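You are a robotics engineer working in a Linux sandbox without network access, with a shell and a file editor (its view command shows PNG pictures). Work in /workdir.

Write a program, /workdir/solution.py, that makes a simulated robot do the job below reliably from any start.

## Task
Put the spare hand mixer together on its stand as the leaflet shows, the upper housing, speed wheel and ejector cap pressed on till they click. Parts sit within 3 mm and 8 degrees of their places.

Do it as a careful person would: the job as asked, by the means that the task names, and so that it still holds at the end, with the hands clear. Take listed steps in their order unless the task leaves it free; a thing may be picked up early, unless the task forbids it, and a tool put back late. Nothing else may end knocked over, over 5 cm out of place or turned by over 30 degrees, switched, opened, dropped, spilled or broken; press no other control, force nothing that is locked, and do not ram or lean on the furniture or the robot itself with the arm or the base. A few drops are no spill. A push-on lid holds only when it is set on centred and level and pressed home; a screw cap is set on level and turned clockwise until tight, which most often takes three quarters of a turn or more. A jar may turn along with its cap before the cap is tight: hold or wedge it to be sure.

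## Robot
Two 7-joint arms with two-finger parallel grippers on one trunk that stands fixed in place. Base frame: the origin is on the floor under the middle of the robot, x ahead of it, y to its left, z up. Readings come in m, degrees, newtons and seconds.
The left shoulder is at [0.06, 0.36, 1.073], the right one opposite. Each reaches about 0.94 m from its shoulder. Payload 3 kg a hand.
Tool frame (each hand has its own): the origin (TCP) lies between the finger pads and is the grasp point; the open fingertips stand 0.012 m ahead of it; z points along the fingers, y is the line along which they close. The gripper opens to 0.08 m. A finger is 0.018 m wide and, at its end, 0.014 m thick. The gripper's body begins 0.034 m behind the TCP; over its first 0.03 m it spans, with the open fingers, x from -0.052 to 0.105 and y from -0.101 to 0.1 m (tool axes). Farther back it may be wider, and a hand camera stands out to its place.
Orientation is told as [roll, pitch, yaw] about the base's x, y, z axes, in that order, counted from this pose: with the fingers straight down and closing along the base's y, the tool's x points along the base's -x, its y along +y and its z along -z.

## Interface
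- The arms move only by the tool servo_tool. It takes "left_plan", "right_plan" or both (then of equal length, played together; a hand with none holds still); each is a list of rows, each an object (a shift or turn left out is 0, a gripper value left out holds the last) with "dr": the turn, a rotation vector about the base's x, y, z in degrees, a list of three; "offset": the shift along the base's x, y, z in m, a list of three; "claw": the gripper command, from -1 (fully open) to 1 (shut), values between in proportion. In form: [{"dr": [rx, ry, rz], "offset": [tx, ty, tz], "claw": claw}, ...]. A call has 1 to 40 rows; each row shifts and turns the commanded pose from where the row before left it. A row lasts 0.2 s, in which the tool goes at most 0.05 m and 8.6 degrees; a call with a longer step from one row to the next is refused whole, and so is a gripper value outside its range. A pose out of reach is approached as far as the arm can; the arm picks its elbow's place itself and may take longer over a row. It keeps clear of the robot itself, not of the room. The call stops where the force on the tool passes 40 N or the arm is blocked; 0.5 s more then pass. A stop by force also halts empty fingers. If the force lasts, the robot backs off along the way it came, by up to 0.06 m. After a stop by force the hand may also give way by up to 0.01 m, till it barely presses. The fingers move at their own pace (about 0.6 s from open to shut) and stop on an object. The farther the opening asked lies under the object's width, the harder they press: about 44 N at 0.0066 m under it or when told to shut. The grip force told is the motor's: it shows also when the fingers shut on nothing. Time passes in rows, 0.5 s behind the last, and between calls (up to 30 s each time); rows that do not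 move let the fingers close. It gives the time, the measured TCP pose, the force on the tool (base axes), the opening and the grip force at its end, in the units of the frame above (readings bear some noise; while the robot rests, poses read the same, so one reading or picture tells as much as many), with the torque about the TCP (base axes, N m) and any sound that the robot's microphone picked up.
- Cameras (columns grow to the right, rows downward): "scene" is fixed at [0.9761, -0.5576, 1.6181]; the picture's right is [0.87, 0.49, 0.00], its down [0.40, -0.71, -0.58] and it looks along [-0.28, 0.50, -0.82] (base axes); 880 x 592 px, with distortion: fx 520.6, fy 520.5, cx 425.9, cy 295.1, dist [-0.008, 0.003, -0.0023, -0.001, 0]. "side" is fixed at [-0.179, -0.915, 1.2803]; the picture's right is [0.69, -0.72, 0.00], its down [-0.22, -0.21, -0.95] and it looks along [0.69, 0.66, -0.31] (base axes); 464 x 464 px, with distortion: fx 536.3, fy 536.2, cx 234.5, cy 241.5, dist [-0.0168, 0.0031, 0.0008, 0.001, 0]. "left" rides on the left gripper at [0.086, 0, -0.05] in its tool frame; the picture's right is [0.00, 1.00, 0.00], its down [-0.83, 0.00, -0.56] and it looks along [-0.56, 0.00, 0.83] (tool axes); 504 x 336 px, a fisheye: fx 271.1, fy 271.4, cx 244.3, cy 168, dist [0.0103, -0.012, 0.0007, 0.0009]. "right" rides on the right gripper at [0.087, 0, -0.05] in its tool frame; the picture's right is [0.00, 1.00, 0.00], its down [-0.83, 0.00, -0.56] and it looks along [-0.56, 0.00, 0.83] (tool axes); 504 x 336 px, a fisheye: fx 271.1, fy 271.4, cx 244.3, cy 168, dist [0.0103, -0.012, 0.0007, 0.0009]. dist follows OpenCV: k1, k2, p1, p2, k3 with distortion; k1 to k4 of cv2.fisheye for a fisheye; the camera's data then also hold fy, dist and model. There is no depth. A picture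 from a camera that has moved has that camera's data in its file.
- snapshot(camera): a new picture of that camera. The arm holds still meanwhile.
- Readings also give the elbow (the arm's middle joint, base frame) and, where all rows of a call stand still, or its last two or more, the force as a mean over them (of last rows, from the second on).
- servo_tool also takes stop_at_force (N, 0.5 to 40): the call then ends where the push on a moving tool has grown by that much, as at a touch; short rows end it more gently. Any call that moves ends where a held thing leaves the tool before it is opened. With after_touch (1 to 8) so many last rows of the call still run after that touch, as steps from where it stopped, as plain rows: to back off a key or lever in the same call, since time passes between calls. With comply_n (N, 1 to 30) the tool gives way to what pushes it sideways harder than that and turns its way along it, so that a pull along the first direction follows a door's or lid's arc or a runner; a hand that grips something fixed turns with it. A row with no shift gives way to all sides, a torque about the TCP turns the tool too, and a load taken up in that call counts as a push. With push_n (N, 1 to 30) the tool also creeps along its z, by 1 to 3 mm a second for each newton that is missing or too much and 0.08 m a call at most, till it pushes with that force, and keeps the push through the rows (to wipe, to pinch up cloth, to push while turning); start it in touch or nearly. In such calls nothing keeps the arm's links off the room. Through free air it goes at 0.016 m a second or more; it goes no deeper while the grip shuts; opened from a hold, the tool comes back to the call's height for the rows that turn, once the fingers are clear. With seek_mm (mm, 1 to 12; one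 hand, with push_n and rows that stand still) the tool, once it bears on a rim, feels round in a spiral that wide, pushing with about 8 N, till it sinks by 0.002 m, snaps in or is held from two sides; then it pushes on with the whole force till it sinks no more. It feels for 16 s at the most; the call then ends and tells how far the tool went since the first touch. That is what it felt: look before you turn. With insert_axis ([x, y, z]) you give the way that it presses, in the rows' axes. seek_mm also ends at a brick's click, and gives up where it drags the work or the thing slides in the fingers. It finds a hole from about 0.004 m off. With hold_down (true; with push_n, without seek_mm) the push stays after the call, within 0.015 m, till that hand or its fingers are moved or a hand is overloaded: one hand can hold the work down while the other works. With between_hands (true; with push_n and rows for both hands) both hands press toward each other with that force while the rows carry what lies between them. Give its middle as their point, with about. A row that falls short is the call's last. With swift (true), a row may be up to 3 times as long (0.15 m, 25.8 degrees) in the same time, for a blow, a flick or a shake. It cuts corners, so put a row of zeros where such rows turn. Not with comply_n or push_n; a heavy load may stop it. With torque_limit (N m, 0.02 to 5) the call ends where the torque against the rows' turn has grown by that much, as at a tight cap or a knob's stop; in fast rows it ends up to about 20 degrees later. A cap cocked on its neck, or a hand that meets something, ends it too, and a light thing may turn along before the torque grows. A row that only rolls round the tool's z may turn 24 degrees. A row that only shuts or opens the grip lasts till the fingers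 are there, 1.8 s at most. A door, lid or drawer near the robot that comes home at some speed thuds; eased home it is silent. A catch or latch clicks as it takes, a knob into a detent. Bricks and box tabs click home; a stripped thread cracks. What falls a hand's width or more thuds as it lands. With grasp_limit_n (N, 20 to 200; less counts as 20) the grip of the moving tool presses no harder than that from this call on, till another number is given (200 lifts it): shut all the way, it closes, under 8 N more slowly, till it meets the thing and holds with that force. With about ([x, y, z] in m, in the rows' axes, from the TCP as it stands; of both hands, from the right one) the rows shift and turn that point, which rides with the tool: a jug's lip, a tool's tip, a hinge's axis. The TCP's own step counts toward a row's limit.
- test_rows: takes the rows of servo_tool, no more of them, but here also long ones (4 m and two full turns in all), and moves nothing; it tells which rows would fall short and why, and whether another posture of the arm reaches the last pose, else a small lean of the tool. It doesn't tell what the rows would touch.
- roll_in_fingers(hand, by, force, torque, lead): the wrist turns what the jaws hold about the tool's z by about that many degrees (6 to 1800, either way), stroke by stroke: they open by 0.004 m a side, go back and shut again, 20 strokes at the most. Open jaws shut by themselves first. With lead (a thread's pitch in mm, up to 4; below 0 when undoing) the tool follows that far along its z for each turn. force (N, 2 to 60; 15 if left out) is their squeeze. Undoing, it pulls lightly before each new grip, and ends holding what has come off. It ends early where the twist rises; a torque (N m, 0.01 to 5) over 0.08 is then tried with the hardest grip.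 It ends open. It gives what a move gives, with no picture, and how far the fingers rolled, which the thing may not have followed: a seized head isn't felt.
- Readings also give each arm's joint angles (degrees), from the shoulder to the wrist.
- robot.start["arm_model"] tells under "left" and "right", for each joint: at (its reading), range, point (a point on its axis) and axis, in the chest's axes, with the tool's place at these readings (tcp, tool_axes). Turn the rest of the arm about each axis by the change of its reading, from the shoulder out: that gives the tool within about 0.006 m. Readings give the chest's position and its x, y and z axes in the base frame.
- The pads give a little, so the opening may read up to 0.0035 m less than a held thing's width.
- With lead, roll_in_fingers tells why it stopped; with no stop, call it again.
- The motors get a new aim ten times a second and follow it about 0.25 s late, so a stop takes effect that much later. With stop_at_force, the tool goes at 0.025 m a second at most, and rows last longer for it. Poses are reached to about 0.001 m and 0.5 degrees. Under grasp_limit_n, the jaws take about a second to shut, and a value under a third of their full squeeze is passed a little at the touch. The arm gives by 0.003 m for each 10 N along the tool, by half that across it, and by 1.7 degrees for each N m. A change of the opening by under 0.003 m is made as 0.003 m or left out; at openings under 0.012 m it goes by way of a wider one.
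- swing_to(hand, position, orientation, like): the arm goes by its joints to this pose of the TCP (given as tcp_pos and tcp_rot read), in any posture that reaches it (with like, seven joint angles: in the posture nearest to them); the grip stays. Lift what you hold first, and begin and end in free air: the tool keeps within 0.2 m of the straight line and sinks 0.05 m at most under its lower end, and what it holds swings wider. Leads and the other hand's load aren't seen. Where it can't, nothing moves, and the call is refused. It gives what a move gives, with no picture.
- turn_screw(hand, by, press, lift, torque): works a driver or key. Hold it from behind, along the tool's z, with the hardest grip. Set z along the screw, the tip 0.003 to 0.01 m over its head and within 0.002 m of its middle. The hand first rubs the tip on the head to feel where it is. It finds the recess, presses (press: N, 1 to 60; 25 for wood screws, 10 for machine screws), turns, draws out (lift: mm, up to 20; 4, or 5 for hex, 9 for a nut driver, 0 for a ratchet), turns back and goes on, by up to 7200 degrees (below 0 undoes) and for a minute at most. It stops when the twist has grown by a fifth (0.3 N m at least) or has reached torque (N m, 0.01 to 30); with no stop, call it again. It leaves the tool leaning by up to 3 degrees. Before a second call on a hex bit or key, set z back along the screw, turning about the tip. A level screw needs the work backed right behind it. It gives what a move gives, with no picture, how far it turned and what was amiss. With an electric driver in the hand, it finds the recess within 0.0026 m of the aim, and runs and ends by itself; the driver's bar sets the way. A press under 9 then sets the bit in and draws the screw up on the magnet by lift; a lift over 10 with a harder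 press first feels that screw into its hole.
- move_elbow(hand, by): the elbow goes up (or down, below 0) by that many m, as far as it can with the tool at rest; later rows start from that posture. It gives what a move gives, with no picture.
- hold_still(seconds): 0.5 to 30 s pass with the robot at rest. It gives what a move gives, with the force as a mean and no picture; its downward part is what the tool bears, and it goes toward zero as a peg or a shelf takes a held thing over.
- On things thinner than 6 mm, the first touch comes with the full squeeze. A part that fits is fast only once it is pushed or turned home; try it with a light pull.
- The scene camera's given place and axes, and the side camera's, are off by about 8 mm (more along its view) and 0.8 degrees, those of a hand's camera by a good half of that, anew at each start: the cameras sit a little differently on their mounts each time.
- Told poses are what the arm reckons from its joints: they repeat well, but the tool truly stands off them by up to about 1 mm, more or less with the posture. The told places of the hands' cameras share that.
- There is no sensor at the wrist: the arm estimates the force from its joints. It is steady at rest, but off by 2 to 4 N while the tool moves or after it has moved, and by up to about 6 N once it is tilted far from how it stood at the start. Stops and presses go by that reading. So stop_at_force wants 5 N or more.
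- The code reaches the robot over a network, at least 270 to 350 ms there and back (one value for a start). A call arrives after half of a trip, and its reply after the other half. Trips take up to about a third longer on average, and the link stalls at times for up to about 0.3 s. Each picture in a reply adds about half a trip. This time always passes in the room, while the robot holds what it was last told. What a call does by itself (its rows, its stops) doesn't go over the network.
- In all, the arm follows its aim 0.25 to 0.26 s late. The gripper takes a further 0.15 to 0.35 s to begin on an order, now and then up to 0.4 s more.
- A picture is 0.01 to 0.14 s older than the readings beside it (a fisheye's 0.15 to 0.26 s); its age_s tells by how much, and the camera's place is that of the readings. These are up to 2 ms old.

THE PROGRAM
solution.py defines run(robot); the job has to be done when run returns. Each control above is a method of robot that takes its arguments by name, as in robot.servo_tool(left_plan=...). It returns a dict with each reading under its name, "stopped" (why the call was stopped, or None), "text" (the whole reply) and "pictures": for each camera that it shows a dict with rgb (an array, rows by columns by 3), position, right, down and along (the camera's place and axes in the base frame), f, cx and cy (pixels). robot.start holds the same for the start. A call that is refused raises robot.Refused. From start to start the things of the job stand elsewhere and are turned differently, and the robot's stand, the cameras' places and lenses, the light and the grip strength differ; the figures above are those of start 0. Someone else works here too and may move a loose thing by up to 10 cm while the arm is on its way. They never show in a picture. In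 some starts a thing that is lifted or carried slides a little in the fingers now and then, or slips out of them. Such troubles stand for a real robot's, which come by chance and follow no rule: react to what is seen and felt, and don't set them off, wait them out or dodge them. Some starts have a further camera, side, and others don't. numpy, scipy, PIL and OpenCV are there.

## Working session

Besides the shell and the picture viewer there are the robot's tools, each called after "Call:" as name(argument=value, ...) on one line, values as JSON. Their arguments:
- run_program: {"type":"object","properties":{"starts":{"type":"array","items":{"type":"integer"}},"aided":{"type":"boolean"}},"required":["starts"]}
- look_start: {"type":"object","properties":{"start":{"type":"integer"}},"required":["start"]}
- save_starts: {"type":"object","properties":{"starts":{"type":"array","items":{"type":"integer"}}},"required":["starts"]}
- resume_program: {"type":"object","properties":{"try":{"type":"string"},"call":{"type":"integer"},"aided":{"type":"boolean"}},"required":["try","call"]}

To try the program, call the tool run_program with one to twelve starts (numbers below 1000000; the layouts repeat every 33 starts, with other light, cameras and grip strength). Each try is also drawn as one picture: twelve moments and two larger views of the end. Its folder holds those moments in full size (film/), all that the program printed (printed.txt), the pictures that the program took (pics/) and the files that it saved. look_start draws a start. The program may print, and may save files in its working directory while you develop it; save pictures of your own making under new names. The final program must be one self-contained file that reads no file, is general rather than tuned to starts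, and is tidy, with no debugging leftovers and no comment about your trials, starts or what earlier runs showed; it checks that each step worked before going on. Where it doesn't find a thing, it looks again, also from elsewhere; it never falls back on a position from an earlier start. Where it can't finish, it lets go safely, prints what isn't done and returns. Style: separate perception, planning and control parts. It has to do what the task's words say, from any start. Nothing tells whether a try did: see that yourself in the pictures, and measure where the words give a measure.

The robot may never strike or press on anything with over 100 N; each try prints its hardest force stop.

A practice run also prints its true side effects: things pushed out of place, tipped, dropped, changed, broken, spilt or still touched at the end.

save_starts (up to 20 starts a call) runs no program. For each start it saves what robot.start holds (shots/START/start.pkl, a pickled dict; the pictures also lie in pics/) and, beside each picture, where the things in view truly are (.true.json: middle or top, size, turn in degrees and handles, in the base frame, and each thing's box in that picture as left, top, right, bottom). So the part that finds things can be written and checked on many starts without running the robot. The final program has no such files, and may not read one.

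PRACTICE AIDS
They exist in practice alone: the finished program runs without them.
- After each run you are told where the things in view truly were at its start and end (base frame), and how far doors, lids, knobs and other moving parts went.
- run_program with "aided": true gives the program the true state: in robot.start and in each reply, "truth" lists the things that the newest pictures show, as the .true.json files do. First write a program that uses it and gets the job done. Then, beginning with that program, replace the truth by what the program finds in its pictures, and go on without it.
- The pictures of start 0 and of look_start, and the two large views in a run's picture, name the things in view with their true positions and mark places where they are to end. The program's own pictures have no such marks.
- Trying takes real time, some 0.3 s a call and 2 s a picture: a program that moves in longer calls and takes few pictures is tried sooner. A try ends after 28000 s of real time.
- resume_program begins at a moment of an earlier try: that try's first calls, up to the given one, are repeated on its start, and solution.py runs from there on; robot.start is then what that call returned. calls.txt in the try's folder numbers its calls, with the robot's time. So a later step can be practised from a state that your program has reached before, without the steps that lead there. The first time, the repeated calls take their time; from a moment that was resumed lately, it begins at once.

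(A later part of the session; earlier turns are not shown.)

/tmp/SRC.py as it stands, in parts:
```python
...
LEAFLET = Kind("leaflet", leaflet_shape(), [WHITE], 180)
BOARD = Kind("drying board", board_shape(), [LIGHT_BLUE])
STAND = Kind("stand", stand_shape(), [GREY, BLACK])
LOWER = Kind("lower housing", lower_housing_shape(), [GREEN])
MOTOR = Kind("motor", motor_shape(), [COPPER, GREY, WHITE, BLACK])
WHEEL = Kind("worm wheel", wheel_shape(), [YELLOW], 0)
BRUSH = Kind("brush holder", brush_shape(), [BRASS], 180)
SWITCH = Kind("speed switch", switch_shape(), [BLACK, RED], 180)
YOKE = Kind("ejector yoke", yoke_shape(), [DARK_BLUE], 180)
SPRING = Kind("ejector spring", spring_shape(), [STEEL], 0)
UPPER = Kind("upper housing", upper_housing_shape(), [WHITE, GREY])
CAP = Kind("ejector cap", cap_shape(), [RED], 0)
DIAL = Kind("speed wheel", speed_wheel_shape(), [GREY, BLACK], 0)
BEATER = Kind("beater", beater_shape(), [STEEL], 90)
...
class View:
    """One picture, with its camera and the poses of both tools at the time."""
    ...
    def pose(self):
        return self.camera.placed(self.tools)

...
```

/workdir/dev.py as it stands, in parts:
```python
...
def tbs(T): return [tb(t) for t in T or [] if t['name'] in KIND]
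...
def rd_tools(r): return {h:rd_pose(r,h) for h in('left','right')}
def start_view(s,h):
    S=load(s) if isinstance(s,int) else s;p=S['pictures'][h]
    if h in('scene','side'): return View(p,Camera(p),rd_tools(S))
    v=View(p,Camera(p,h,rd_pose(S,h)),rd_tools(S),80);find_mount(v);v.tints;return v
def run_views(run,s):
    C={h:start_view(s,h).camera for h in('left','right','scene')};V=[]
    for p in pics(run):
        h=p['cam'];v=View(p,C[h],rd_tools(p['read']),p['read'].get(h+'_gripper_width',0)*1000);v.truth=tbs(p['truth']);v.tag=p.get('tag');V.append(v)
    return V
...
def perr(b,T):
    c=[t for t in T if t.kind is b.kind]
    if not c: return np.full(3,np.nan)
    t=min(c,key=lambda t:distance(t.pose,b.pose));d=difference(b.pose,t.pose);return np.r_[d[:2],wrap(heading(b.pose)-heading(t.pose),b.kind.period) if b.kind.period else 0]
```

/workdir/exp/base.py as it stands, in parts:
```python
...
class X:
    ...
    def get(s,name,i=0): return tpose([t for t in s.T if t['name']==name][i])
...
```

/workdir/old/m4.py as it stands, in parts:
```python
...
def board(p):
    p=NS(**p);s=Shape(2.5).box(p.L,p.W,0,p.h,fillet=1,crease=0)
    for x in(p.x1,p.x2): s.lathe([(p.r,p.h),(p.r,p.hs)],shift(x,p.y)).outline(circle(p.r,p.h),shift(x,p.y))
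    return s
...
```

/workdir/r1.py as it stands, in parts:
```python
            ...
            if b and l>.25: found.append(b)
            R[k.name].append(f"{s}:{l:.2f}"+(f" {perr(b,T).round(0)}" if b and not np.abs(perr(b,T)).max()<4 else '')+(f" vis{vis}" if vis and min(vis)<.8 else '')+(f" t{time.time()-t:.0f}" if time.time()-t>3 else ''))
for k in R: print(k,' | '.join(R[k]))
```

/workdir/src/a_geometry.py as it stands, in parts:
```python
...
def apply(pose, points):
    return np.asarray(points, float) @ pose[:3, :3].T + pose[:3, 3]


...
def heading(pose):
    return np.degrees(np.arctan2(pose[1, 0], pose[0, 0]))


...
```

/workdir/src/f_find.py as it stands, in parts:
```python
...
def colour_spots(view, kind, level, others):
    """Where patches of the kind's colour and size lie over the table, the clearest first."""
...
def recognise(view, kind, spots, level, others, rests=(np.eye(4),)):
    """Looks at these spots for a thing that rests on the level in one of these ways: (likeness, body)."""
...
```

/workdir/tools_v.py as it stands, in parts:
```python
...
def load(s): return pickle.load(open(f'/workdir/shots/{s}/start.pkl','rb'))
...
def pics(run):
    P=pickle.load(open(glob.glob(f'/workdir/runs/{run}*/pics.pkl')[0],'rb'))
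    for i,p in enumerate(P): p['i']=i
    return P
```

Call:
run_program(starts=[1,2,3,5,8,11,13,17,20,25,28,29], aided=true)

```text
start 1: the program ran to its end; ended at 14 s after 11 calls; force stops 0; side effects: none; picture: runs/012_start1/film.png
truly, at the start (base frame, m): lower mixer housing middle [0.636, 0.214, 0.757], turned -100.0 degrees; worm wheel middle [0.785, 0.269, 0.77], turned -81.0 degrees; brush holder middle [0.598, -0.306, 0.758], turned -65.0 degrees; spare beater middle [0.854, 0.325, 0.819], turned -81.0 degrees; worm wheel middle [0.794, 0.21, 0.77], turned -81.0 degrees; brush holder middle [0.641, -0.345, 0.758], turned -114.0 degrees; spare beater middle [0.866, 0.246, 0.819], turned -81.0 degrees; mixer motor middle [0.637, 0.001, 0.758], turned -122.0 degrees; speed switch middle [0.642, -0.422, 0.759], turned -76.0 degrees; ejector yoke middle [0.651, -0.207, 0.752], turned -74.0 degrees; ejector spring middle [0.777, 0.323, 0.756], turned -81.0 degrees; upper mixer housing middle [0.848, -0.417, 0.791], turned -67.0 degrees; speed wheel middle [0.666, -0.309, 0.747], turned -75.0 degrees; ejector cap middle [0.713, -0.448, 0.749], turned -102.0 degrees; mixer stand middle [0.764, -0.106, 0.763], turned -90.0 degrees; drying board middle [0.828, 0.25, 0.756], turned -81.0 degrees
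truly, at the end (base frame, m): lower mixer housing middle [0.636, 0.214, 0.757], turned -100.0 degrees; worm wheel middle [0.785, 0.269, 0.77], turned -81.0 degrees; brush holder middle [0.598, -0.306, 0.758], turned -65.0 degrees; spare beater middle [0.854, 0.325, 0.819], turned -81.0 degrees; worm wheel middle [0.794, 0.21, 0.77], turned -81.0 degrees; brush holder middle [0.641, -0.345, 0.758], turned -114.0 degrees; spare beater middle [0.866, 0.246, 0.819], turned -81.0 degrees; mixer motor middle [0.637, 0.001, 0.758], turned -122.0 degrees; speed switch middle [0.642, -0.422, 0.759], turned -76.0 degrees; ejector yoke middle [0.651, -0.207, 0.752], turned -74.0 degrees; ejector spring middle [0.777, 0.323, 0.756], turned -81.0 degrees; upper mixer housing middle [0.848, -0.417, 0.791], turned -67.0 degrees; speed wheel middle [0.666, -0.309, 0.747], turned -75.0 degrees; ejector cap middle [0.713, -0.448, 0.749], turned -102.0 degrees; drying board middle [0.828, 0.25, 0.756], turned -81.0 degrees; mixer stand middle [0.764, -0.106, 0.763], turned -90.0 degrees

start 2: the program ran to its end; ended at 14 s after 11 calls; force stops 0; side effects: none; picture: runs/012_start2/film.png
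truly, at the start (base frame, m): lower mixer housing middle [0.674, 0.229, 0.757], turned -78.0 degrees; worm wheel middle [0.8, 0.24, 0.77], turned -82.0 degrees; brush holder middle [0.602, -0.298, 0.758], turned -77.0 degrees; spare beater middle [0.87, 0.296, 0.819], turned -82.0 degrees; worm wheel middle [0.808, 0.181, 0.77], turned -82.0 degrees; brush holder middle [0.723, -0.364, 0.758], turned -95.0 degrees; spare beater middle [0.881, 0.216, 0.819], turned -82.0 degrees; mixer motor middle [0.659, -0.005, 0.758], turned -99.0 degrees; speed switch middle [0.631, -0.476, 0.759], turned -75.0 degrees; ejector yoke middle [0.657, -0.288, 0.752], turned -111.0 degrees; ejector spring middle [0.792, 0.294, 0.756], turned -82.0 degrees; upper mixer housing middle [0.838, -0.422, 0.791], turned -90.0 degrees; speed wheel middle [0.776, -0.29, 0.747], turned -118.0 degrees; ejector cap middle [0.706, -0.438, 0.749], turned -92.0 degrees; mixer stand middle [0.764, -0.106, 0.763], turned -90.0 degrees; drying board middle [0.843, 0.221, 0.756], turned -82.0 degrees
truly, at the end (base frame, m): lower mixer housing middle [0.674, 0.229, 0.757], turned -78.0 degrees; worm wheel middle [0.8, 0.24, 0.77], turned -82.0 degrees; brush holder middle [0.602, -0.298, 0.758], turned -77.0 degrees; spare beater middle [0.87, 0.296, 0.819], turned -82.0 degrees; worm wheel middle [0.808, 0.181, 0.77], turned -82.0 degrees; brush holder middle [0.723, -0.364, 0.758], turned -95.0 degrees; spare beater middle [0.881, 0.216, 0.819], turned -82.0 degrees; mixer motor middle [0.659, -0.005, 0.758], turned -99.0 degrees; speed switch middle [0.631, -0.476, 0.759], turned -75.0 degrees; ejector yoke middle [0.657, -0.288, 0.752], turned -111.0 degrees; ejector spring middle [0.792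, 0.294, 0.756], turned -82.0 degrees; upper mixer housing middle [0.838, -0.422, 0.791], turned -90.0 degrees; speed wheel middle [0.776, -0.29, 0.747], turned -118.0 degrees; ejector cap middle [0.706, -0.438, 0.749], turned -92.0 degrees; drying board middle [0.843, 0.221, 0.756], turned -82.0 degrees; mixer stand middle [0.764, -0.106, 0.763], turned -90.0 degrees

start 3: the program ran to its end; ended at 15 s after 11 calls; force stops 0; side effects: none; picture: runs/012_start3/film.png
truly, at the start (base frame, m): lower mixer housing middle [0.617, 0.131, 0.757], turned -96.0 degrees; worm wheel middle [0.775, 0.224, 0.77], turned -79.0 degrees; brush holder middle [0.69, -0.262, 0.758], turned -72.0 degrees; spare beater middle [0.842, 0.283, 0.819], turned -79.0 degrees; worm wheel middle [0.787, 0.165, 0.77], turned -79.0 degrees; brush holder middle [0.657, -0.278, 0.758], turned -58.0 degrees; spare beater middle [0.858, 0.204, 0.819], turned -79.0 degrees; mixer motor middle [0.63, -0.129, 0.758], turned -72.0 degrees; speed switch middle [0.599, -0.354, 0.759], turned -55.0 degrees; ejector yoke middle [0.603, -0.229, 0.752], turned -106.0 degrees; ejector spring middle [0.765, 0.278, 0.756], turned -79.0 degrees; upper mixer housing middle [0.865, -0.358, 0.791], turned -92.0 degrees; speed wheel middle [0.709, -0.343, 0.747], turned -75.0 degrees; ejector cap middle [0.774, -0.42, 0.749], turned -62.0 degrees; mixer stand middle [0.764, -0.106, 0.763], turned -90.0 degrees; drying board middle [0.819, 0.207, 0.756], turned -79.0 degrees
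truly, at the end (base frame, m): lower mixer housing middle [0.617, 0.131, 0.757], turned -96.0 degrees; worm wheel middle [0.775, 0.224, 0.77], turned -79.0 degrees; brush holder middle [0.69, -0.262, 0.758], turned -72.0 degrees; spare beater middle [0.842, 0.283, 0.819], turned -79.0 degrees; worm wheel middle [0.787, 0.165, 0.77], turned -79.0 degrees; brush holder middle [0.657, -0.278, 0.758], turned -58.0 degrees; spare beater middle [0.858, 0.204, 0.819], turned -79.0 degrees; mixer motor middle [0.63, -0.129, 0.758], turned -72.0 degrees; speed switch middle [0.599, -0.354, 0.759], turned -55.0 degrees; ejector yoke middle [0.603, -0.229, 0.752], turned -106.0 degrees; ejector spring middle [0.765, 0.278, 0.756], turned -79.0 degrees; upper mixer housing middle [0.865, -0.358, 0.791], turned -92.0 degrees; speed wheel middle [0.709, -0.343, 0.747], turned -75.0 degrees; ejector cap middle [0.774, -0.42, 0.749], turned -62.0 degrees; drying board middle [0.819, 0.207, 0.756], turned -79.0 degrees; mixer stand middle [0.764, -0.106, 0.763], turned -90.0 degrees

start 5: the program ran to its end; ended at 14 s after 11 calls; force stops 0; side effects: none; picture: runs/012_start5/film.png
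truly, at the start (base frame, m): lower mixer housing middle [0.614, 0.129, 0.757], turned -93.0 degrees; worm wheel middle [0.785, 0.236, 0.77], turned -70.0 degrees; brush holder middle [0.639, -0.291, 0.758], turned -56.0 degrees; spare beater middle [0.842, 0.305, 0.819], turned -70.0 degrees; worm wheel middle [0.806, 0.18, 0.77], turned -70.0 degrees; brush holder middle [0.586, -0.283, 0.758], turned -122.0 degrees; spare beater middle [0.87, 0.23, 0.819], turned -70.0 degrees; mixer motor middle [0.61, -0.119, 0.758], turned -94.0 degrees; speed switch middle [0.662, -0.435, 0.759], turned -89.0 degrees; ejector yoke middle [0.61, -0.237, 0.752], turned -75.0 degrees; ejector spring middle [0.766, 0.288, 0.756], turned -70.0 degrees; upper mixer housing middle [0.884, -0.341, 0.791], turned -85.0 degrees; speed wheel middle [0.666, -0.182, 0.747], turned -54.0 degrees; ejector cap middle [0.749, -0.38, 0.749], turned -55.0 degrees; mixer stand middle [0.764, -0.106, 0.763], turned -90.0 degrees; drying board middle [0.831, 0.226, 0.756], turned -70.0 degrees
truly, at the end (base frame, m): lower mixer housing middle [0.614, 0.129, 0.757], turned -93.0 degrees; worm wheel middle [0.785, 0.236, 0.77], turned -70.0 degrees; brush holder middle [0.639, -0.291, 0.758], turned -56.0 degrees; spare beater middle [0.842, 0.305, 0.819], turned -70.0 degrees; worm wheel middle [0.806, 0.18, 0.77], turned -70.0 degrees; brush holder middle [0.586, -0.283, 0.758], turned -122.0 degrees; spare beater middle [0.87, 0.23, 0.819], turned -70.0 degrees; mixer motor middle [0.61, -0.119, 0.758], turned -94.0 degrees; speed switch middle [0.662, -0.435, 0.759], turned -89.0 degrees; ejector yoke middle [0.61, -0.237, 0.752], turned -75.0 degrees; ejector spring middle [0.766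, 0.288, 0.756], turned -70.0 degrees; upper mixer housing middle [0.884, -0.341, 0.791], turned -85.0 degrees; speed wheel middle [0.666, -0.182, 0.747], turned -54.0 degrees; ejector cap middle [0.749, -0.38, 0.749], turned -55.0 degrees; drying board middle [0.831, 0.226, 0.756], turned -70.0 degrees; mixer stand middle [0.764, -0.106, 0.763], turned -90.0 degrees

start 8: the program ran to its end; ended at 14 s after 11 calls; force stops 0; side effects: none; picture: runs/012_start8/film.png
truly, at the start (base frame, m): lower mixer housing middle [0.657, 0.186, 0.757], turned -94.0 degrees; worm wheel middle [0.76, 0.231, 0.77], turned -92.0 degrees; brush holder middle [0.669, -0.315, 0.758], turned -124.0 degrees; spare beater middle [0.839, 0.273, 0.819], turned -92.0 degrees; worm wheel middle [0.758, 0.171, 0.77], turned -92.0 degrees; brush holder middle [0.6, -0.396, 0.758], turned -64.0 degrees; spare beater middle [0.836, 0.193, 0.819], turned -92.0 degrees; mixer motor middle [0.628, -0.109, 0.758], turned -96.0 degrees; speed switch middle [0.639, -0.481, 0.759], turned -114.0 degrees; ejector yoke middle [0.646, -0.231, 0.752], turned -122.0 degrees; ejector spring middle [0.762, 0.286, 0.756], turned -92.0 degrees; upper mixer housing middle [0.881, -0.367, 0.791], turned -104.0 degrees; speed wheel middle [0.72, -0.327, 0.747], turned -59.0 degrees; ejector cap middle [0.789, -0.269, 0.749], turned -67.0 degrees; mixer stand middle [0.764, -0.106, 0.763], turned -90.0 degrees; drying board middle [0.799, 0.205, 0.756], turned -92.0 degrees
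truly, at the end (base frame, m): lower mixer housing middle [0.657, 0.186, 0.757], turned -94.0 degrees; worm wheel middle [0.76, 0.231, 0.77], turned -92.0 degrees; brush holder middle [0.669, -0.315, 0.758], turned -124.0 degrees; spare beater middle [0.839, 0.273, 0.819], turned -92.0 degrees; worm wheel middle [0.758, 0.171, 0.77], turned -92.0 degrees; brush holder middle [0.6, -0.396, 0.758], turned -64.0 degrees; spare beater middle [0.836, 0.193, 0.819], turned -92.0 degrees; mixer motor middle [0.628, -0.109, 0.758], turned -96.0 degrees; speed switch middle [0.639, -0.481, 0.759], turned -114.0 degrees; ejector yoke middle [0.646, -0.231, 0.752], turned -122.0 degrees; ejector spring middle [0.762, 0.286, 0.756], turned -92.0 degrees; upper mixer housing middle [0.881, -0.367, 0.791], turned -104.0 degrees; speed wheel middle [0.72, -0.327, 0.747], turned -59.0 degrees; ejector cap middle [0.789, -0.269, 0.749], turned -67.0 degrees; drying board middle [0.799, 0.205, 0.756], turned -92.0 degrees; mixer stand middle [0.764, -0.106, 0.763], turned -90.0 degrees

start 11: the program ran to its end; ended at 14 s after 11 calls; force stops 0; side effects: none; picture: runs/012_start11/film.png
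truly, at the start (base frame, m): lower mixer housing middle [0.67, 0.17, 0.757], turned -117.0 degrees; worm wheel middle [0.825, 0.212, 0.77], turned -98.0 degrees; brush holder middle [0.603, -0.316, 0.758], turned -112.0 degrees; spare beater middle [0.908, 0.245, 0.819], turned -98.0 degrees; worm wheel middle [0.817, 0.152, 0.77], turned -98.0 degrees; brush holder middle [0.641, -0.382, 0.758], turned -96.0 degrees; spare beater middle [0.897, 0.166, 0.819], turned -98.0 degrees; mixer motor middle [0.652, -0.036, 0.758], turned -105.0 degrees; speed switch middle [0.631, -0.477, 0.759], turned -94.0 degrees; ejector yoke middle [0.624, -0.276, 0.752], turned -86.0 degrees; ejector spring middle [0.833, 0.266, 0.756], turned -98.0 degrees; upper mixer housing middle [0.849, -0.353, 0.791], turned -117.0 degrees; speed wheel middle [0.628, -0.198, 0.747], turned -126.0 degrees; ejector cap middle [0.719, -0.397, 0.749], turned -127.0 degrees; drying board middle [0.861, 0.181, 0.756], turned -98.0 degrees; mixer stand middle [0.764, -0.106, 0.763], turned -90.0 degrees
truly, at the end (base frame, m): lower mixer housing middle [0.67, 0.17, 0.757], turned -117.0 degrees; worm wheel middle [0.825, 0.212, 0.77], turned -98.0 degrees; brush holder middle [0.603, -0.316, 0.758], turned -112.0 degrees; spare beater middle [0.908, 0.245, 0.819], turned -98.0 degrees; worm wheel middle [0.817, 0.152, 0.77], turned -98.0 degrees; brush holder middle [0.641, -0.382, 0.758], turned -96.0 degrees; spare beater middle [0.897, 0.166, 0.819], turned -98.0 degrees; mixer motor middle [0.652, -0.036, 0.758], turned -105.0 degrees; speed switch middle [0.631, -0.477, 0.759], turned -94.0 degrees; ejector yoke middle [0.624, -0.276, 0.752], turned -86.0 degrees; ejector spring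 middle [0.833, 0.266, 0.756], turned -98.0 degrees; upper mixer housing middle [0.849, -0.353, 0.791], turned -117.0 degrees; speed wheel middle [0.628, -0.198, 0.747], turned -126.0 degrees; ejector cap middle [0.719, -0.397, 0.749], turned -127.0 degrees; drying board middle [0.861, 0.181, 0.756], turned -98.0 degrees; mixer stand middle [0.764, -0.106, 0.763], turned -90.0 degrees

start 13: the program ran to its end; ended at 15 s after 11 calls; force stops 0; side effects: none; picture: runs/012_start13/film.png
truly, at the start (base frame, m): lower mixer housing middle [0.656, 0.22, 0.757], turned -108.0 degrees; worm wheel middle [0.808, 0.26, 0.77], turned -95.0 degrees; brush holder middle [0.671, -0.28, 0.758], turned -87.0 degrees; spare beater middle [0.889, 0.299, 0.819], turned -95.0 degrees; worm wheel middle [0.803, 0.201, 0.77], turned -95.0 degrees; brush holder middle [0.721, -0.352, 0.758], turned -59.0 degrees; spare beater middle [0.882, 0.219, 0.819], turned -95.0 degrees; mixer motor middle [0.615, -0.049, 0.758], turned -75.0 degrees; speed switch middle [0.632, -0.464, 0.759], turned -59.0 degrees; ejector yoke middle [0.618, -0.264, 0.752], turned -69.0 degrees; ejector spring middle [0.813, 0.315, 0.756], turned -95.0 degrees; upper mixer housing middle [0.795, -0.346, 0.791], turned -91.0 degrees; speed wheel middle [0.637, -0.326, 0.747], turned -89.0 degrees; ejector cap middle [0.713, -0.427, 0.749], turned -104.0 degrees; mixer stand middle [0.764, -0.106, 0.763], turned -90.0 degrees
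truly, at the end (base frame, m): lower mixer housing middle [0.656, 0.22, 0.757], turned -108.0 degrees; worm wheel middle [0.808, 0.26, 0.77], turned -95.0 degrees; brush holder middle [0.671, -0.28, 0.758], turned -87.0 degrees; spare beater middle [0.889, 0.299, 0.819], turned -95.0 degrees; worm wheel middle [0.803, 0.201, 0.77], turned -95.0 degrees; brush holder middle [0.721, -0.352, 0.758], turned -59.0 degrees; spare beater middle [0.882, 0.219, 0.819], turned -95.0 degrees; mixer motor middle [0.615, -0.049, 0.758], turned -75.0 degrees; speed switch middle [0.632, -0.464, 0.759], turned -59.0 degrees; ejector yoke middle [0.618, -0.264, 0.752], turned -69.0 degrees; ejector spring middle [0.813, 0.315, 0.756], turned -95.0 degrees; upper mixer housing middle [0.795, -0.346, 0.791], turned -91.0 degrees; speed wheel middle [0.637, -0.326, 0.747], turned -89.0 degrees; ejector cap middle [0.713, -0.427, 0.749], turned -104.0 degrees; drying board middle [0.846, 0.232, 0.756], turned -95.0 degrees; mixer stand middle [0.764, -0.106, 0.763], turned -90.0 degrees

start 17: the program ran to its end; ended at 14 s after 11 calls; force stops 0; side effects: none; picture: runs/012_start17/film.png
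truly, at the start (base frame, m): lower mixer housing middle [0.648, 0.178, 0.757], turned -72.0 degrees; worm wheel middle [0.758, 0.28, 0.77], turned -90.0 degrees; brush holder middle [0.666, -0.181, 0.758], turned -70.0 degrees; spare beater middle [0.835, 0.325, 0.819], turned -90.0 degrees; worm wheel middle [0.757, 0.22, 0.77], turned -90.0 degrees; brush holder middle [0.667, -0.315, 0.758], turned -56.0 degrees; spare beater middle [0.834, 0.245, 0.819], turned -90.0 degrees; mixer motor middle [0.641, -0.049, 0.758], turned -91.0 degrees; speed switch middle [0.662, -0.422, 0.759], turned -81.0 degrees; ejector yoke middle [0.622, -0.263, 0.752], turned -98.0 degrees; ejector spring middle [0.758, 0.335, 0.756], turned -90.0 degrees; upper mixer housing middle [0.866, -0.376, 0.791], turned -90.0 degrees; speed wheel middle [0.595, -0.185, 0.747], turned -129.0 degrees; ejector cap middle [0.789, -0.389, 0.749], turned -57.0 degrees; drying board middle [0.797, 0.255, 0.756], turned -90.0 degrees; mixer stand middle [0.764, -0.106, 0.763], turned -90.0 degrees
truly, at the end (base frame, m): lower mixer housing middle [0.648, 0.178, 0.757], turned -72.0 degrees; worm wheel middle [0.758, 0.28, 0.77], turned -90.0 degrees; brush holder middle [0.666, -0.181, 0.758], turned -70.0 degrees; spare beater middle [0.835, 0.325, 0.819], turned -90.0 degrees; worm wheel middle [0.757, 0.22, 0.77], turned -90.0 degrees; brush holder middle [0.667, -0.315, 0.758], turned -56.0 degrees; spare beater middle [0.834, 0.245, 0.819], turned -90.0 degrees; mixer motor middle [0.641, -0.049, 0.758], turned -91.0 degrees; speed switch middle [0.662, -0.422, 0.759], turned -81.0 degrees; ejector yoke middle [0.622, -0.263, 0.752], turned -98.0 degrees; ejector spring middle [0.758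, 0.335, 0.756], turned -90.0 degrees; upper mixer housing middle [0.866, -0.376, 0.791], turned -90.0 degrees; speed wheel middle [0.595, -0.185, 0.747], turned -129.0 degrees; ejector cap middle [0.789, -0.389, 0.749], turned -57.0 degrees; drying board middle [0.797, 0.255, 0.756], turned -90.0 degrees; mixer stand middle [0.764, -0.106, 0.763], turned -90.0 degrees

start 20: the program ran to its end; ended at 14 s after 11 calls; force stops 0; side effects: none; picture: runs/012_start20/film.png
truly, at the start (base frame, m): lower mixer housing middle [0.622, 0.193, 0.757], turned -83.0 degrees; worm wheel middle [0.809, 0.238, 0.77], turned -91.0 degrees; brush holder middle [0.688, -0.275, 0.758], turned -108.0 degrees; spare beater middle [0.887, 0.281, 0.819], turned -91.0 degrees; worm wheel middle [0.807, 0.178, 0.77], turned -91.0 degrees; brush holder middle [0.616, -0.359, 0.758], turned -68.0 degrees; spare beater middle [0.885, 0.201, 0.819], turned -91.0 degrees; mixer motor middle [0.603, -0.097, 0.758], turned -81.0 degrees; speed switch middle [0.691, -0.476, 0.759], turned -88.0 degrees; ejector yoke middle [0.643, -0.196, 0.752], turned -105.0 degrees; ejector spring middle [0.81, 0.293, 0.756], turned -91.0 degrees; upper mixer housing middle [0.834, -0.356, 0.791], turned -119.0 degrees; speed wheel middle [0.664, -0.33, 0.747], turned -121.0 degrees; ejector cap middle [0.602, -0.323, 0.749], turned -126.0 degrees; mixer stand middle [0.764, -0.106, 0.763], turned -90.0 degrees
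truly, at the end (base frame, m): lower mixer housing middle [0.622, 0.193, 0.757], turned -83.0 degrees; worm wheel middle [0.809, 0.238, 0.77], turned -91.0 degrees; brush holder middle [0.688, -0.275, 0.758], turned -108.0 degrees; spare beater middle [0.887, 0.281, 0.819], turned -91.0 degrees; worm wheel middle [0.807, 0.178, 0.77], turned -91.0 degrees; brush holder middle [0.616, -0.359, 0.758], turned -68.0 degrees; spare beater middle [0.885, 0.201, 0.819], turned -91.0 degrees; mixer motor middle [0.603, -0.097, 0.758], turned -81.0 degrees; speed switch middle [0.691, -0.476, 0.759], turned -88.0 degrees; ejector yoke middle [0.643, -0.196, 0.752], turned -105.0 degrees; ejector spring middle [0.81, 0.293, 0.756], turned -91.0 degrees; upper mixer housing middle [0.834, -0.356, 0.791], turned -119.0 degrees; speed wheel middle [0.664, -0.33, 0.747], turned -121.0 degrees; ejector cap middle [0.602, -0.323, 0.749], turned -126.0 degrees; drying board middle [0.848, 0.212, 0.756], turned -91.0 degrees; mixer stand middle [0.764, -0.106, 0.763], turned -90.0 degrees

start 25: the program ran to its end; ended at 15 s after 11 calls; force stops 0; side effects: none; picture: runs/012_start25/film.png
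truly, at the start (base frame, m): lower mixer housing middle [0.615, 0.11, 0.757], turned -94.0 degrees; worm wheel middle [0.766, 0.225, 0.77], turned -83.0 degrees; brush holder middle [0.676, -0.215, 0.758], turned -85.0 degrees; spare beater middle [0.837, 0.279, 0.819], turned -83.0 degrees; worm wheel middle [0.773, 0.165, 0.77], turned -83.0 degrees; brush holder middle [0.733, -0.353, 0.758], turned -83.0 degrees; spare beater middle [0.846, 0.199, 0.819], turned -83.0 degrees; mixer motor middle [0.647, -0.105, 0.758], turned -82.0 degrees; speed switch middle [0.653, -0.435, 0.759], turned -64.0 degrees; ejector yoke middle [0.596, -0.216, 0.752], turned -96.0 degrees; ejector spring middle [0.759, 0.279, 0.756], turned -83.0 degrees; upper mixer housing middle [0.908, -0.395, 0.791], turned -128.0 degrees; speed wheel middle [0.703, -0.287, 0.747], turned -118.0 degrees; ejector cap middle [0.782, -0.399, 0.749], turned -72.0 degrees; mixer stand middle [0.764, -0.106, 0.763], turned -90.0 degrees; drying board middle [0.808, 0.205, 0.756], turned -83.0 degrees
truly, at the end (base frame, m): lower mixer housing middle [0.615, 0.11, 0.757], turned -94.0 degrees; worm wheel middle [0.766, 0.225, 0.77], turned -83.0 degrees; brush holder middle [0.676, -0.215, 0.758], turned -85.0 degrees; spare beater middle [0.837, 0.279, 0.819], turned -83.0 degrees; worm wheel middle [0.773, 0.165, 0.77], turned -83.0 degrees; brush holder middle [0.733, -0.353, 0.758], turned -83.0 degrees; spare beater middle [0.846, 0.199, 0.819], turned -83.0 degrees; mixer motor middle [0.647, -0.105, 0.758], turned -82.0 degrees; speed switch middle [0.653, -0.435, 0.759], turned -64.0 degrees; ejector yoke middle [0.596, -0.216, 0.752], turned -96.0 degrees; ejector spring middle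 [0.759, 0.279, 0.756], turned -83.0 degrees; upper mixer housing middle [0.908, -0.395, 0.791], turned -128.0 degrees; speed wheel middle [0.703, -0.287, 0.747], turned -118.0 degrees; ejector cap middle [0.782, -0.399, 0.749], turned -72.0 degrees; drying board middle [0.808, 0.205, 0.756], turned -83.0 degrees; mixer stand middle [0.764, -0.106, 0.763], turned -90.0 degrees

start 28: the program ran to its end; ended at 14 s after 11 calls; force stops 0; side effects: none; picture: runs/012_start28/film.png
truly, at the start (base frame, m): lower mixer housing middle [0.7, 0.165, 0.757], turned -91.0 degrees; worm wheel middle [0.828, 0.268, 0.77], turned -92.0 degrees; brush holder middle [0.606, -0.299, 0.758], turned -67.0 degrees; spare beater middle [0.907, 0.309, 0.819], turned -92.0 degrees; worm wheel middle [0.825, 0.208, 0.77], turned -92.0 degrees; brush holder middle [0.69, -0.343, 0.758], turned -88.0 degrees; spare beater middle [0.904, 0.229, 0.819], turned -92.0 degrees; mixer motor middle [0.64, -0.111, 0.758], turned -106.0 degrees; speed switch middle [0.644, -0.333, 0.759], turned -86.0 degrees; ejector yoke middle [0.636, -0.215, 0.752], turned -111.0 degrees; ejector spring middle [0.83, 0.322, 0.756], turned -92.0 degrees; upper mixer housing middle [0.802, -0.429, 0.791], turned -84.0 degrees; speed wheel middle [0.697, -0.273, 0.747], turned -99.0 degrees; ejector cap middle [0.663, -0.416, 0.749], turned -116.0 degrees; mixer stand middle [0.764, -0.106, 0.763], turned -90.0 degrees; drying board middle [0.867, 0.241, 0.756], turned -92.0 degrees
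truly, at the end (base frame, m): lower mixer housing middle [0.7, 0.165, 0.757], turned -91.0 degrees; worm wheel middle [0.828, 0.268, 0.77], turned -92.0 degrees; brush holder middle [0.606, -0.299, 0.758], turned -67.0 degrees; spare beater middle [0.907, 0.309, 0.819], turned -92.0 degrees; worm wheel middle [0.825, 0.208, 0.77], turned -92.0 degrees; brush holder middle [0.69, -0.343, 0.758], turned -88.0 degrees; spare beater middle [0.904, 0.229, 0.819], turned -92.0 degrees; mixer motor middle [0.64, -0.111, 0.758], turned -106.0 degrees; speed switch middle [0.644, -0.333, 0.759], turned -86.0 degrees; ejector yoke middle [0.636, -0.215, 0.752], turned -111.0 degrees; ejector spring middle [0.83, 0.322, 0.756], turned -92.0 degrees; upper mixer housing middle [0.802, -0.429, 0.791], turned -84.0 degrees; speed wheel middle [0.697, -0.273, 0.747], turned -99.0 degrees; ejector cap middle [0.663, -0.416, 0.749], turned -116.0 degrees; drying board middle [0.867, 0.241, 0.756], turned -92.0 degrees; mixer stand middle [0.764, -0.106, 0.763], turned -90.0 degrees

start 29: the program ran to its end; ended at 16 s after 11 calls; force stops 0; side effects: none; picture: runs/012_start29/film.png
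truly, at the start (base frame, m): lower mixer housing middle [0.631, 0.18, 0.757], turned -97.0 degrees; worm wheel middle [0.79, 0.204, 0.77], turned -68.0 degrees; brush holder middle [0.654, -0.166, 0.758], turned -106.0 degrees; spare beater middle [0.845, 0.274, 0.819], turned -68.0 degrees; worm wheel middle [0.812, 0.148, 0.77], turned -68.0 degrees; brush holder middle [0.644, -0.389, 0.758], turned -96.0 degrees; spare beater middle [0.875, 0.2, 0.819], turned -68.0 degrees; mixer motor middle [0.628, -0.009, 0.758], turned -98.0 degrees; speed switch middle [0.691, -0.351, 0.759], turned -59.0 degrees; ejector yoke middle [0.653, -0.254, 0.752], turned -114.0 degrees; ejector spring middle [0.77, 0.255, 0.756], turned -68.0 degrees; upper mixer housing middle [0.863, -0.371, 0.791], turned -82.0 degrees; speed wheel middle [0.761, -0.324, 0.747], turned -78.0 degrees; ejector cap middle [0.764, -0.367, 0.749], turned -58.0 degrees; drying board middle [0.837, 0.195, 0.756], turned -68.0 degrees
truly, at the end (base frame, m): lower mixer housing middle [0.631, 0.18, 0.757], turned -97.0 degrees; worm wheel middle [0.79, 0.204, 0.77], turned -68.0 degrees; brush holder middle [0.654, -0.166, 0.758], turned -106.0 degrees; spare beater middle [0.845, 0.274, 0.819], turned -68.0 degrees; worm wheel middle [0.812, 0.148, 0.77], turned -68.0 degrees; brush holder middle [0.644, -0.389, 0.758], turned -96.0 degrees; spare beater middle [0.875, 0.2, 0.819], turned -68.0 degrees; mixer motor middle [0.628, -0.009, 0.758], turned -98.0 degrees; speed switch middle [0.691, -0.351, 0.759], turned -59.0 degrees; ejector yoke middle [0.653, -0.254, 0.752], turned -114.0 degrees; ejector spring middle [0.77, 0.255, 0.756], turned -68.0 degrees; upper mixer housing middle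 [0.863, -0.371, 0.791], turned -82.0 degrees; speed wheel middle [0.761, -0.324, 0.747], turned -78.0 degrees; ejector cap middle [0.764, -0.367, 0.749], turned -58.0 degrees; drying board middle [0.837, 0.195, 0.756], turned -68.0 degrees; mixer stand middle [0.764, -0.106, 0.763], turned -90.0 degrees
```

```bash
cd /workdir; cat > r2.py <<'E'
from dev import *
import collections
R=collections.defaultdict(list)
SS=[1,2,3,5,8,11,13,17,20,25,28,29]
for s in SS[int(sys.argv[1])::2]:
    V=run_views(f'012_start{s}/'[:-1]+'/',s) if 0 else None
    C={h:start_view(s,h).camera for h in('left','right','scene')};V=[]
    for p in pickle.load(open(f'runs/012_start{s}/pics.pkl','rb')):
        h=p['cam'];V.append(View(p,C[h],rd_tools(p['read']),p['read'].get(h+'_gripper_width',0)*1000))
    T=tbs(sum([p['truth'] for p in pickle.load(open(f'runs/012_start{s}/pics.pkl','rb'))],[]))
    found=[];board=None
    for k in (STAND,BOARD,LEAFLET,LOWER,UPPER,MOTOR,YOKE,BRUSH,BRUSH,SWITCH,CAP,DIAL,BEATER,BEATER,WHEEL,WHEEL,SPRING):
        res=[];t=time.time()
        on=k in(BEATER,WHEEL,SPRING)
        for i in ((3,4) if on or k in(BOARD,LOWER) else (0,1,2)):
            v=V[i];lev=740+8*on;oth=[b for b in found if not(on and b.kind is BOARD)]
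            if k is BEATER: sp=[apply(board.pose,[-70 if not any(b.kind is BEATER for b in found) else 10,35.5,79])]
            else: sp=colour_spots(v,k,lev,oth)
            res.append(recognise(v,k,sp,lev,found))
        l,b=max(res,key=lambda r:r[0])
        if b and l>.25: found.append(b)
        if k is BOARD: board=b
        f=lambda l,b:f"{l*100:.0f}"+(f"{perr(b,T).round(0)}".replace(' ','') if b and k is not LEAFLET and not np.abs(perr(b,T)).max()<4 else '')
        R[k.name].append(f"{s}:"+','.join(f(*r) for r in res)+(f" t{time.time()-t:.0f}" if time.time()-t>5 else '')+(f' {b.pose[:2,3].round()} {heading(b.pose):.0f}' if k is LEAFLET and b else ''))
for k in R: print(k,' | '.join(R[k]))
E
(python r2.py 0 > /tmp/o0 2>&1 &  python r2.py 1 > /tmp/o1 2>&1; wait); sleep 20; cat /tmp/o0 /tmp/o1
```

```text
stand 1:64,72,57[-1.-7.0.] t24 | 3:64,67,57[-4.-7.1.] t21 | 8:69,68,63[1.-4.1.] t16 | 13:68,71,69 t15 | 20:66,68,59[0.-4.1.] t26 | 28:61,64,55[-1.-4.-1.] t34
drying board 1:79,71 t7 | 3:60,79 t5 | 8:83,78 t6 | 13:50[4.-14.0.],84 t5 | 20:61[6.0.0.],69 | 28:46[6.7.-4.],79 t7
leaflet 1:43,48,44 t10 [1257.  239.] 90 | 3:44,54,48 t7 [1248.  219.] 90 | 8:41,58,55 t7 [1187. -456.] 50 | 13:54,55,56 t7 [ 927. -149.] 89 | 20:63,59,63 t7 [979. -69.] 88 | 28:52,42,63 t9 [ 986. -127.] 91
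lower housing 1:46,59 t19 | 3:51,48[-1.0.179.] t17 | 8:60,54 t29 | 13:62,61 t18 | 20:37,49 t12 | 28:54,60 t17
upper housing 1:81,78,61[5.1.4.] t12 | 3:58,67,43[134.256.-165.] t21 | 8:64,71,52[144.313.12.] t13 | 13:66,68,65 t10 | 20:65,70,35[-50.-47.121.] t16 | 28:70,68,36[147.531.130.] t14
motor 1:72,71,0 | 3:72,71,77 t7 | 8:78,71,72 t6 | 13:79,74,82 | 20:77,69,69 t9 | 28:70,66,68 t6
ejector yoke 1:88,88,85 | 3:87,81,89 | 8:75,92,93 | 13:84,90,74 | 20:75,85,90 | 28:73,82,88
brush holder 1:84,91,87 | 1:84,88,87 | 3:84,86,84[-2.-1.4.] | 3:84,86,85[-2.-1.4.] | 8:89,95,88 | 8:87,89,88 | 13:86,90,91 | 13:86,78,86 | 20:87,90,89 | 20:87,91,88 | 28:86,88,84 | 28:79,82,84
speed switch 1:72[-0.-2.7.],77[-0.-2.8.],70 | 3:80,82,76 | 8:72[0.-0.-4.],70,76 | 13:79,63[-1.-1.37.],73 | 20:66[1.0.-9.],73[0.0.22.],71 | 28:65,65[-1.-1.-5.],73
ejector cap 1:93,95,93 | 3:94,96,93 | 8:96,96,96 | 13:94,94,95 | 20:91,95,93 | 28:92,94,90
speed wheel 1:93,94,92 | 3:94,94,93 | 8:94,97,65[307.329.0.] | 13:87,91,94 | 20:95,96,92 | 28:90,93,92
beater 1:68[5.-2.-1.],73 | 1:8[6.-23.8.],60[-3.-2.-9.] | 3:56[-4.-4.10.],73 | 3:77,74[2.0.-9.] | 8:57[5.3.14.],78 | 8:80,77[0.1.8.] | 13:67[0.0.9.],76 | 13:58[6.-0.19.],78 | 20:56[-3.1.15.],58 | 20:30[5.-6.35.],67 | 28:70[3.3.-42.],73 | 28:32[-54.-19.-23.],36[-41.-12.-2.]
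worm wheel 1:68,66 | 1:67,60 | 3:73,66 | 3:68,66 | 8:76,70 | 8:75,66 | 13:74,73 | 13:80,73 | 20:67,63 | 20:62,54 | 28:71,72 | 28:72,70
ejector spring 1:51[136.-171.0.],49[219.-235.0.] | 3:72,65 | 8:72,54[253.-605.0.] | 13:66[109.-230.0.],69 | 20:47[105.-138.0.],57[168.-113.0.] | 28:64,66
stand 2:70,70,75 t19 | 5:52,55,48[-1.-5.0.] t33 | 11:69,70,75 t21 | 17:71,70,58[-1.-5.0.] t27 | 25:59,64,48[-1.-11.-0.] t39 | 29:67,63,72[3.4.1.] t13
drying board 2:83,78 t8 | 5:86,79 t6 | 11:47[8.8.180.],85 t7 | 17:87,80 | 25:90,82 t7 | 29:75,67
leaflet 2:42,78,51 t13 [1030. -715.] -90 | 5:32,38,35 t8 [1080.  348.] -93 | 11:56,54,69 t10 [982.  81.] 88 | 17:37,63,63 t7 [1212.  259.] -46 | 25:52,64,38 t14 [1196. -468.] 50 | 29:32,55,48 t5 [1285.  199.] 88
lower housing 2:53,59[0.-0.180.] t33 | 5:65,49[0.5.1.] t15 | 11:57,61 t18 | 17:66,69 t18 | 25:68,63 t16 | 29:47,43 t10
upper housing 2:71,69,52[55.27.57.] t11 | 5:62[159.125.-6.],56,38[39.-41.97.] t21 | 11:60,70,67[169.240.-155.] t17 | 17:64[-1.2.-180.],57[176.289.-88.],62[191.284.-13.] t19 | 25:54,63,44[28.-24.115.] t23 | 29:60[166.303.5.],65[7.1.-0.],51[170.302.4.] t11
motor 2:75,77,0 | 5:56,58,63 t15 | 11:72,75,74 t6 | 17:76,75,76 | 25:67,64,59 t8 | 29:71,77,0
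ejector yoke 2:88,65,89 | 5:38[0.-4.-8.],77,70 | 11:81,90,89 | 17:85,88,78 | 25:80,80,84 | 29:52[3.4.8.],85,88
brush holder 2:92,93,90 | 2:87,90,90 | 5:68,78,73 | 5:61,77,73 | 11:90,91,85 | 11:85,91,85 | 17:87,89,90 | 17:87,90,88 | 25:86,81[-2.-1.16.],84 | 25:74,84,84 | 29:87,90[4.2.-1.],88 | 29:87,87,88
speed switch 2:79[1.1.4.],83,71 | 5:60[0.-2.-5.],65,62 | 11:69,78[2.2.-29.],65 | 17:72,75[-0.1.15.],67 | 25:74,77,62 | 29:68[3.1.8.],77[4.1.6.],75
ejector cap 2:97,96,95 | 5:85,90,85 | 11:95,96,94 | 17:91,88,86 | 25:88,91,89 | 29:95[4.1.0.],94[6.0.0.],95
speed wheel 2:95,95,96 | 5:74,80,84 | 11:92,95,96 | 17:95,89,97 | 25:89,92,90 | 29:95[4.1.0.],95[6.0.0.],97[4.2.0.]
beater 2:75,77 | 2:0,72 | 5:75,78 | 5:29[8.1.-25.],80 | 11:31[-45.-28.-31.],28[0.-19.21.] | 11:43[6.-2.13.],34[-27.11.-36.] | 17:77,78 | 17:19[8.1.12.],85[7.2.16.] | 25:80[2.-0.9.],79 | 25:78[1.1.-7.],82 | 29:67,68 | 29:71,67
worm wheel 2:76,68 | 2:76,68 | 5:81,70 | 5:72,70 | 11:79,75 | 11:75,72 | 17:73,75 | 17:74,71 | 25:81,73 | 25:79,75 | 29:65,62 | 29:68,67
ejector spring 2:65,76[204.-583.0.] | 5:69,62 | 11:52[99.-91.0.],70[99.-83.0.] | 17:65,70 | 25:73,71 | 29:51[251.-595.0.],48[250.-580.0.]
```

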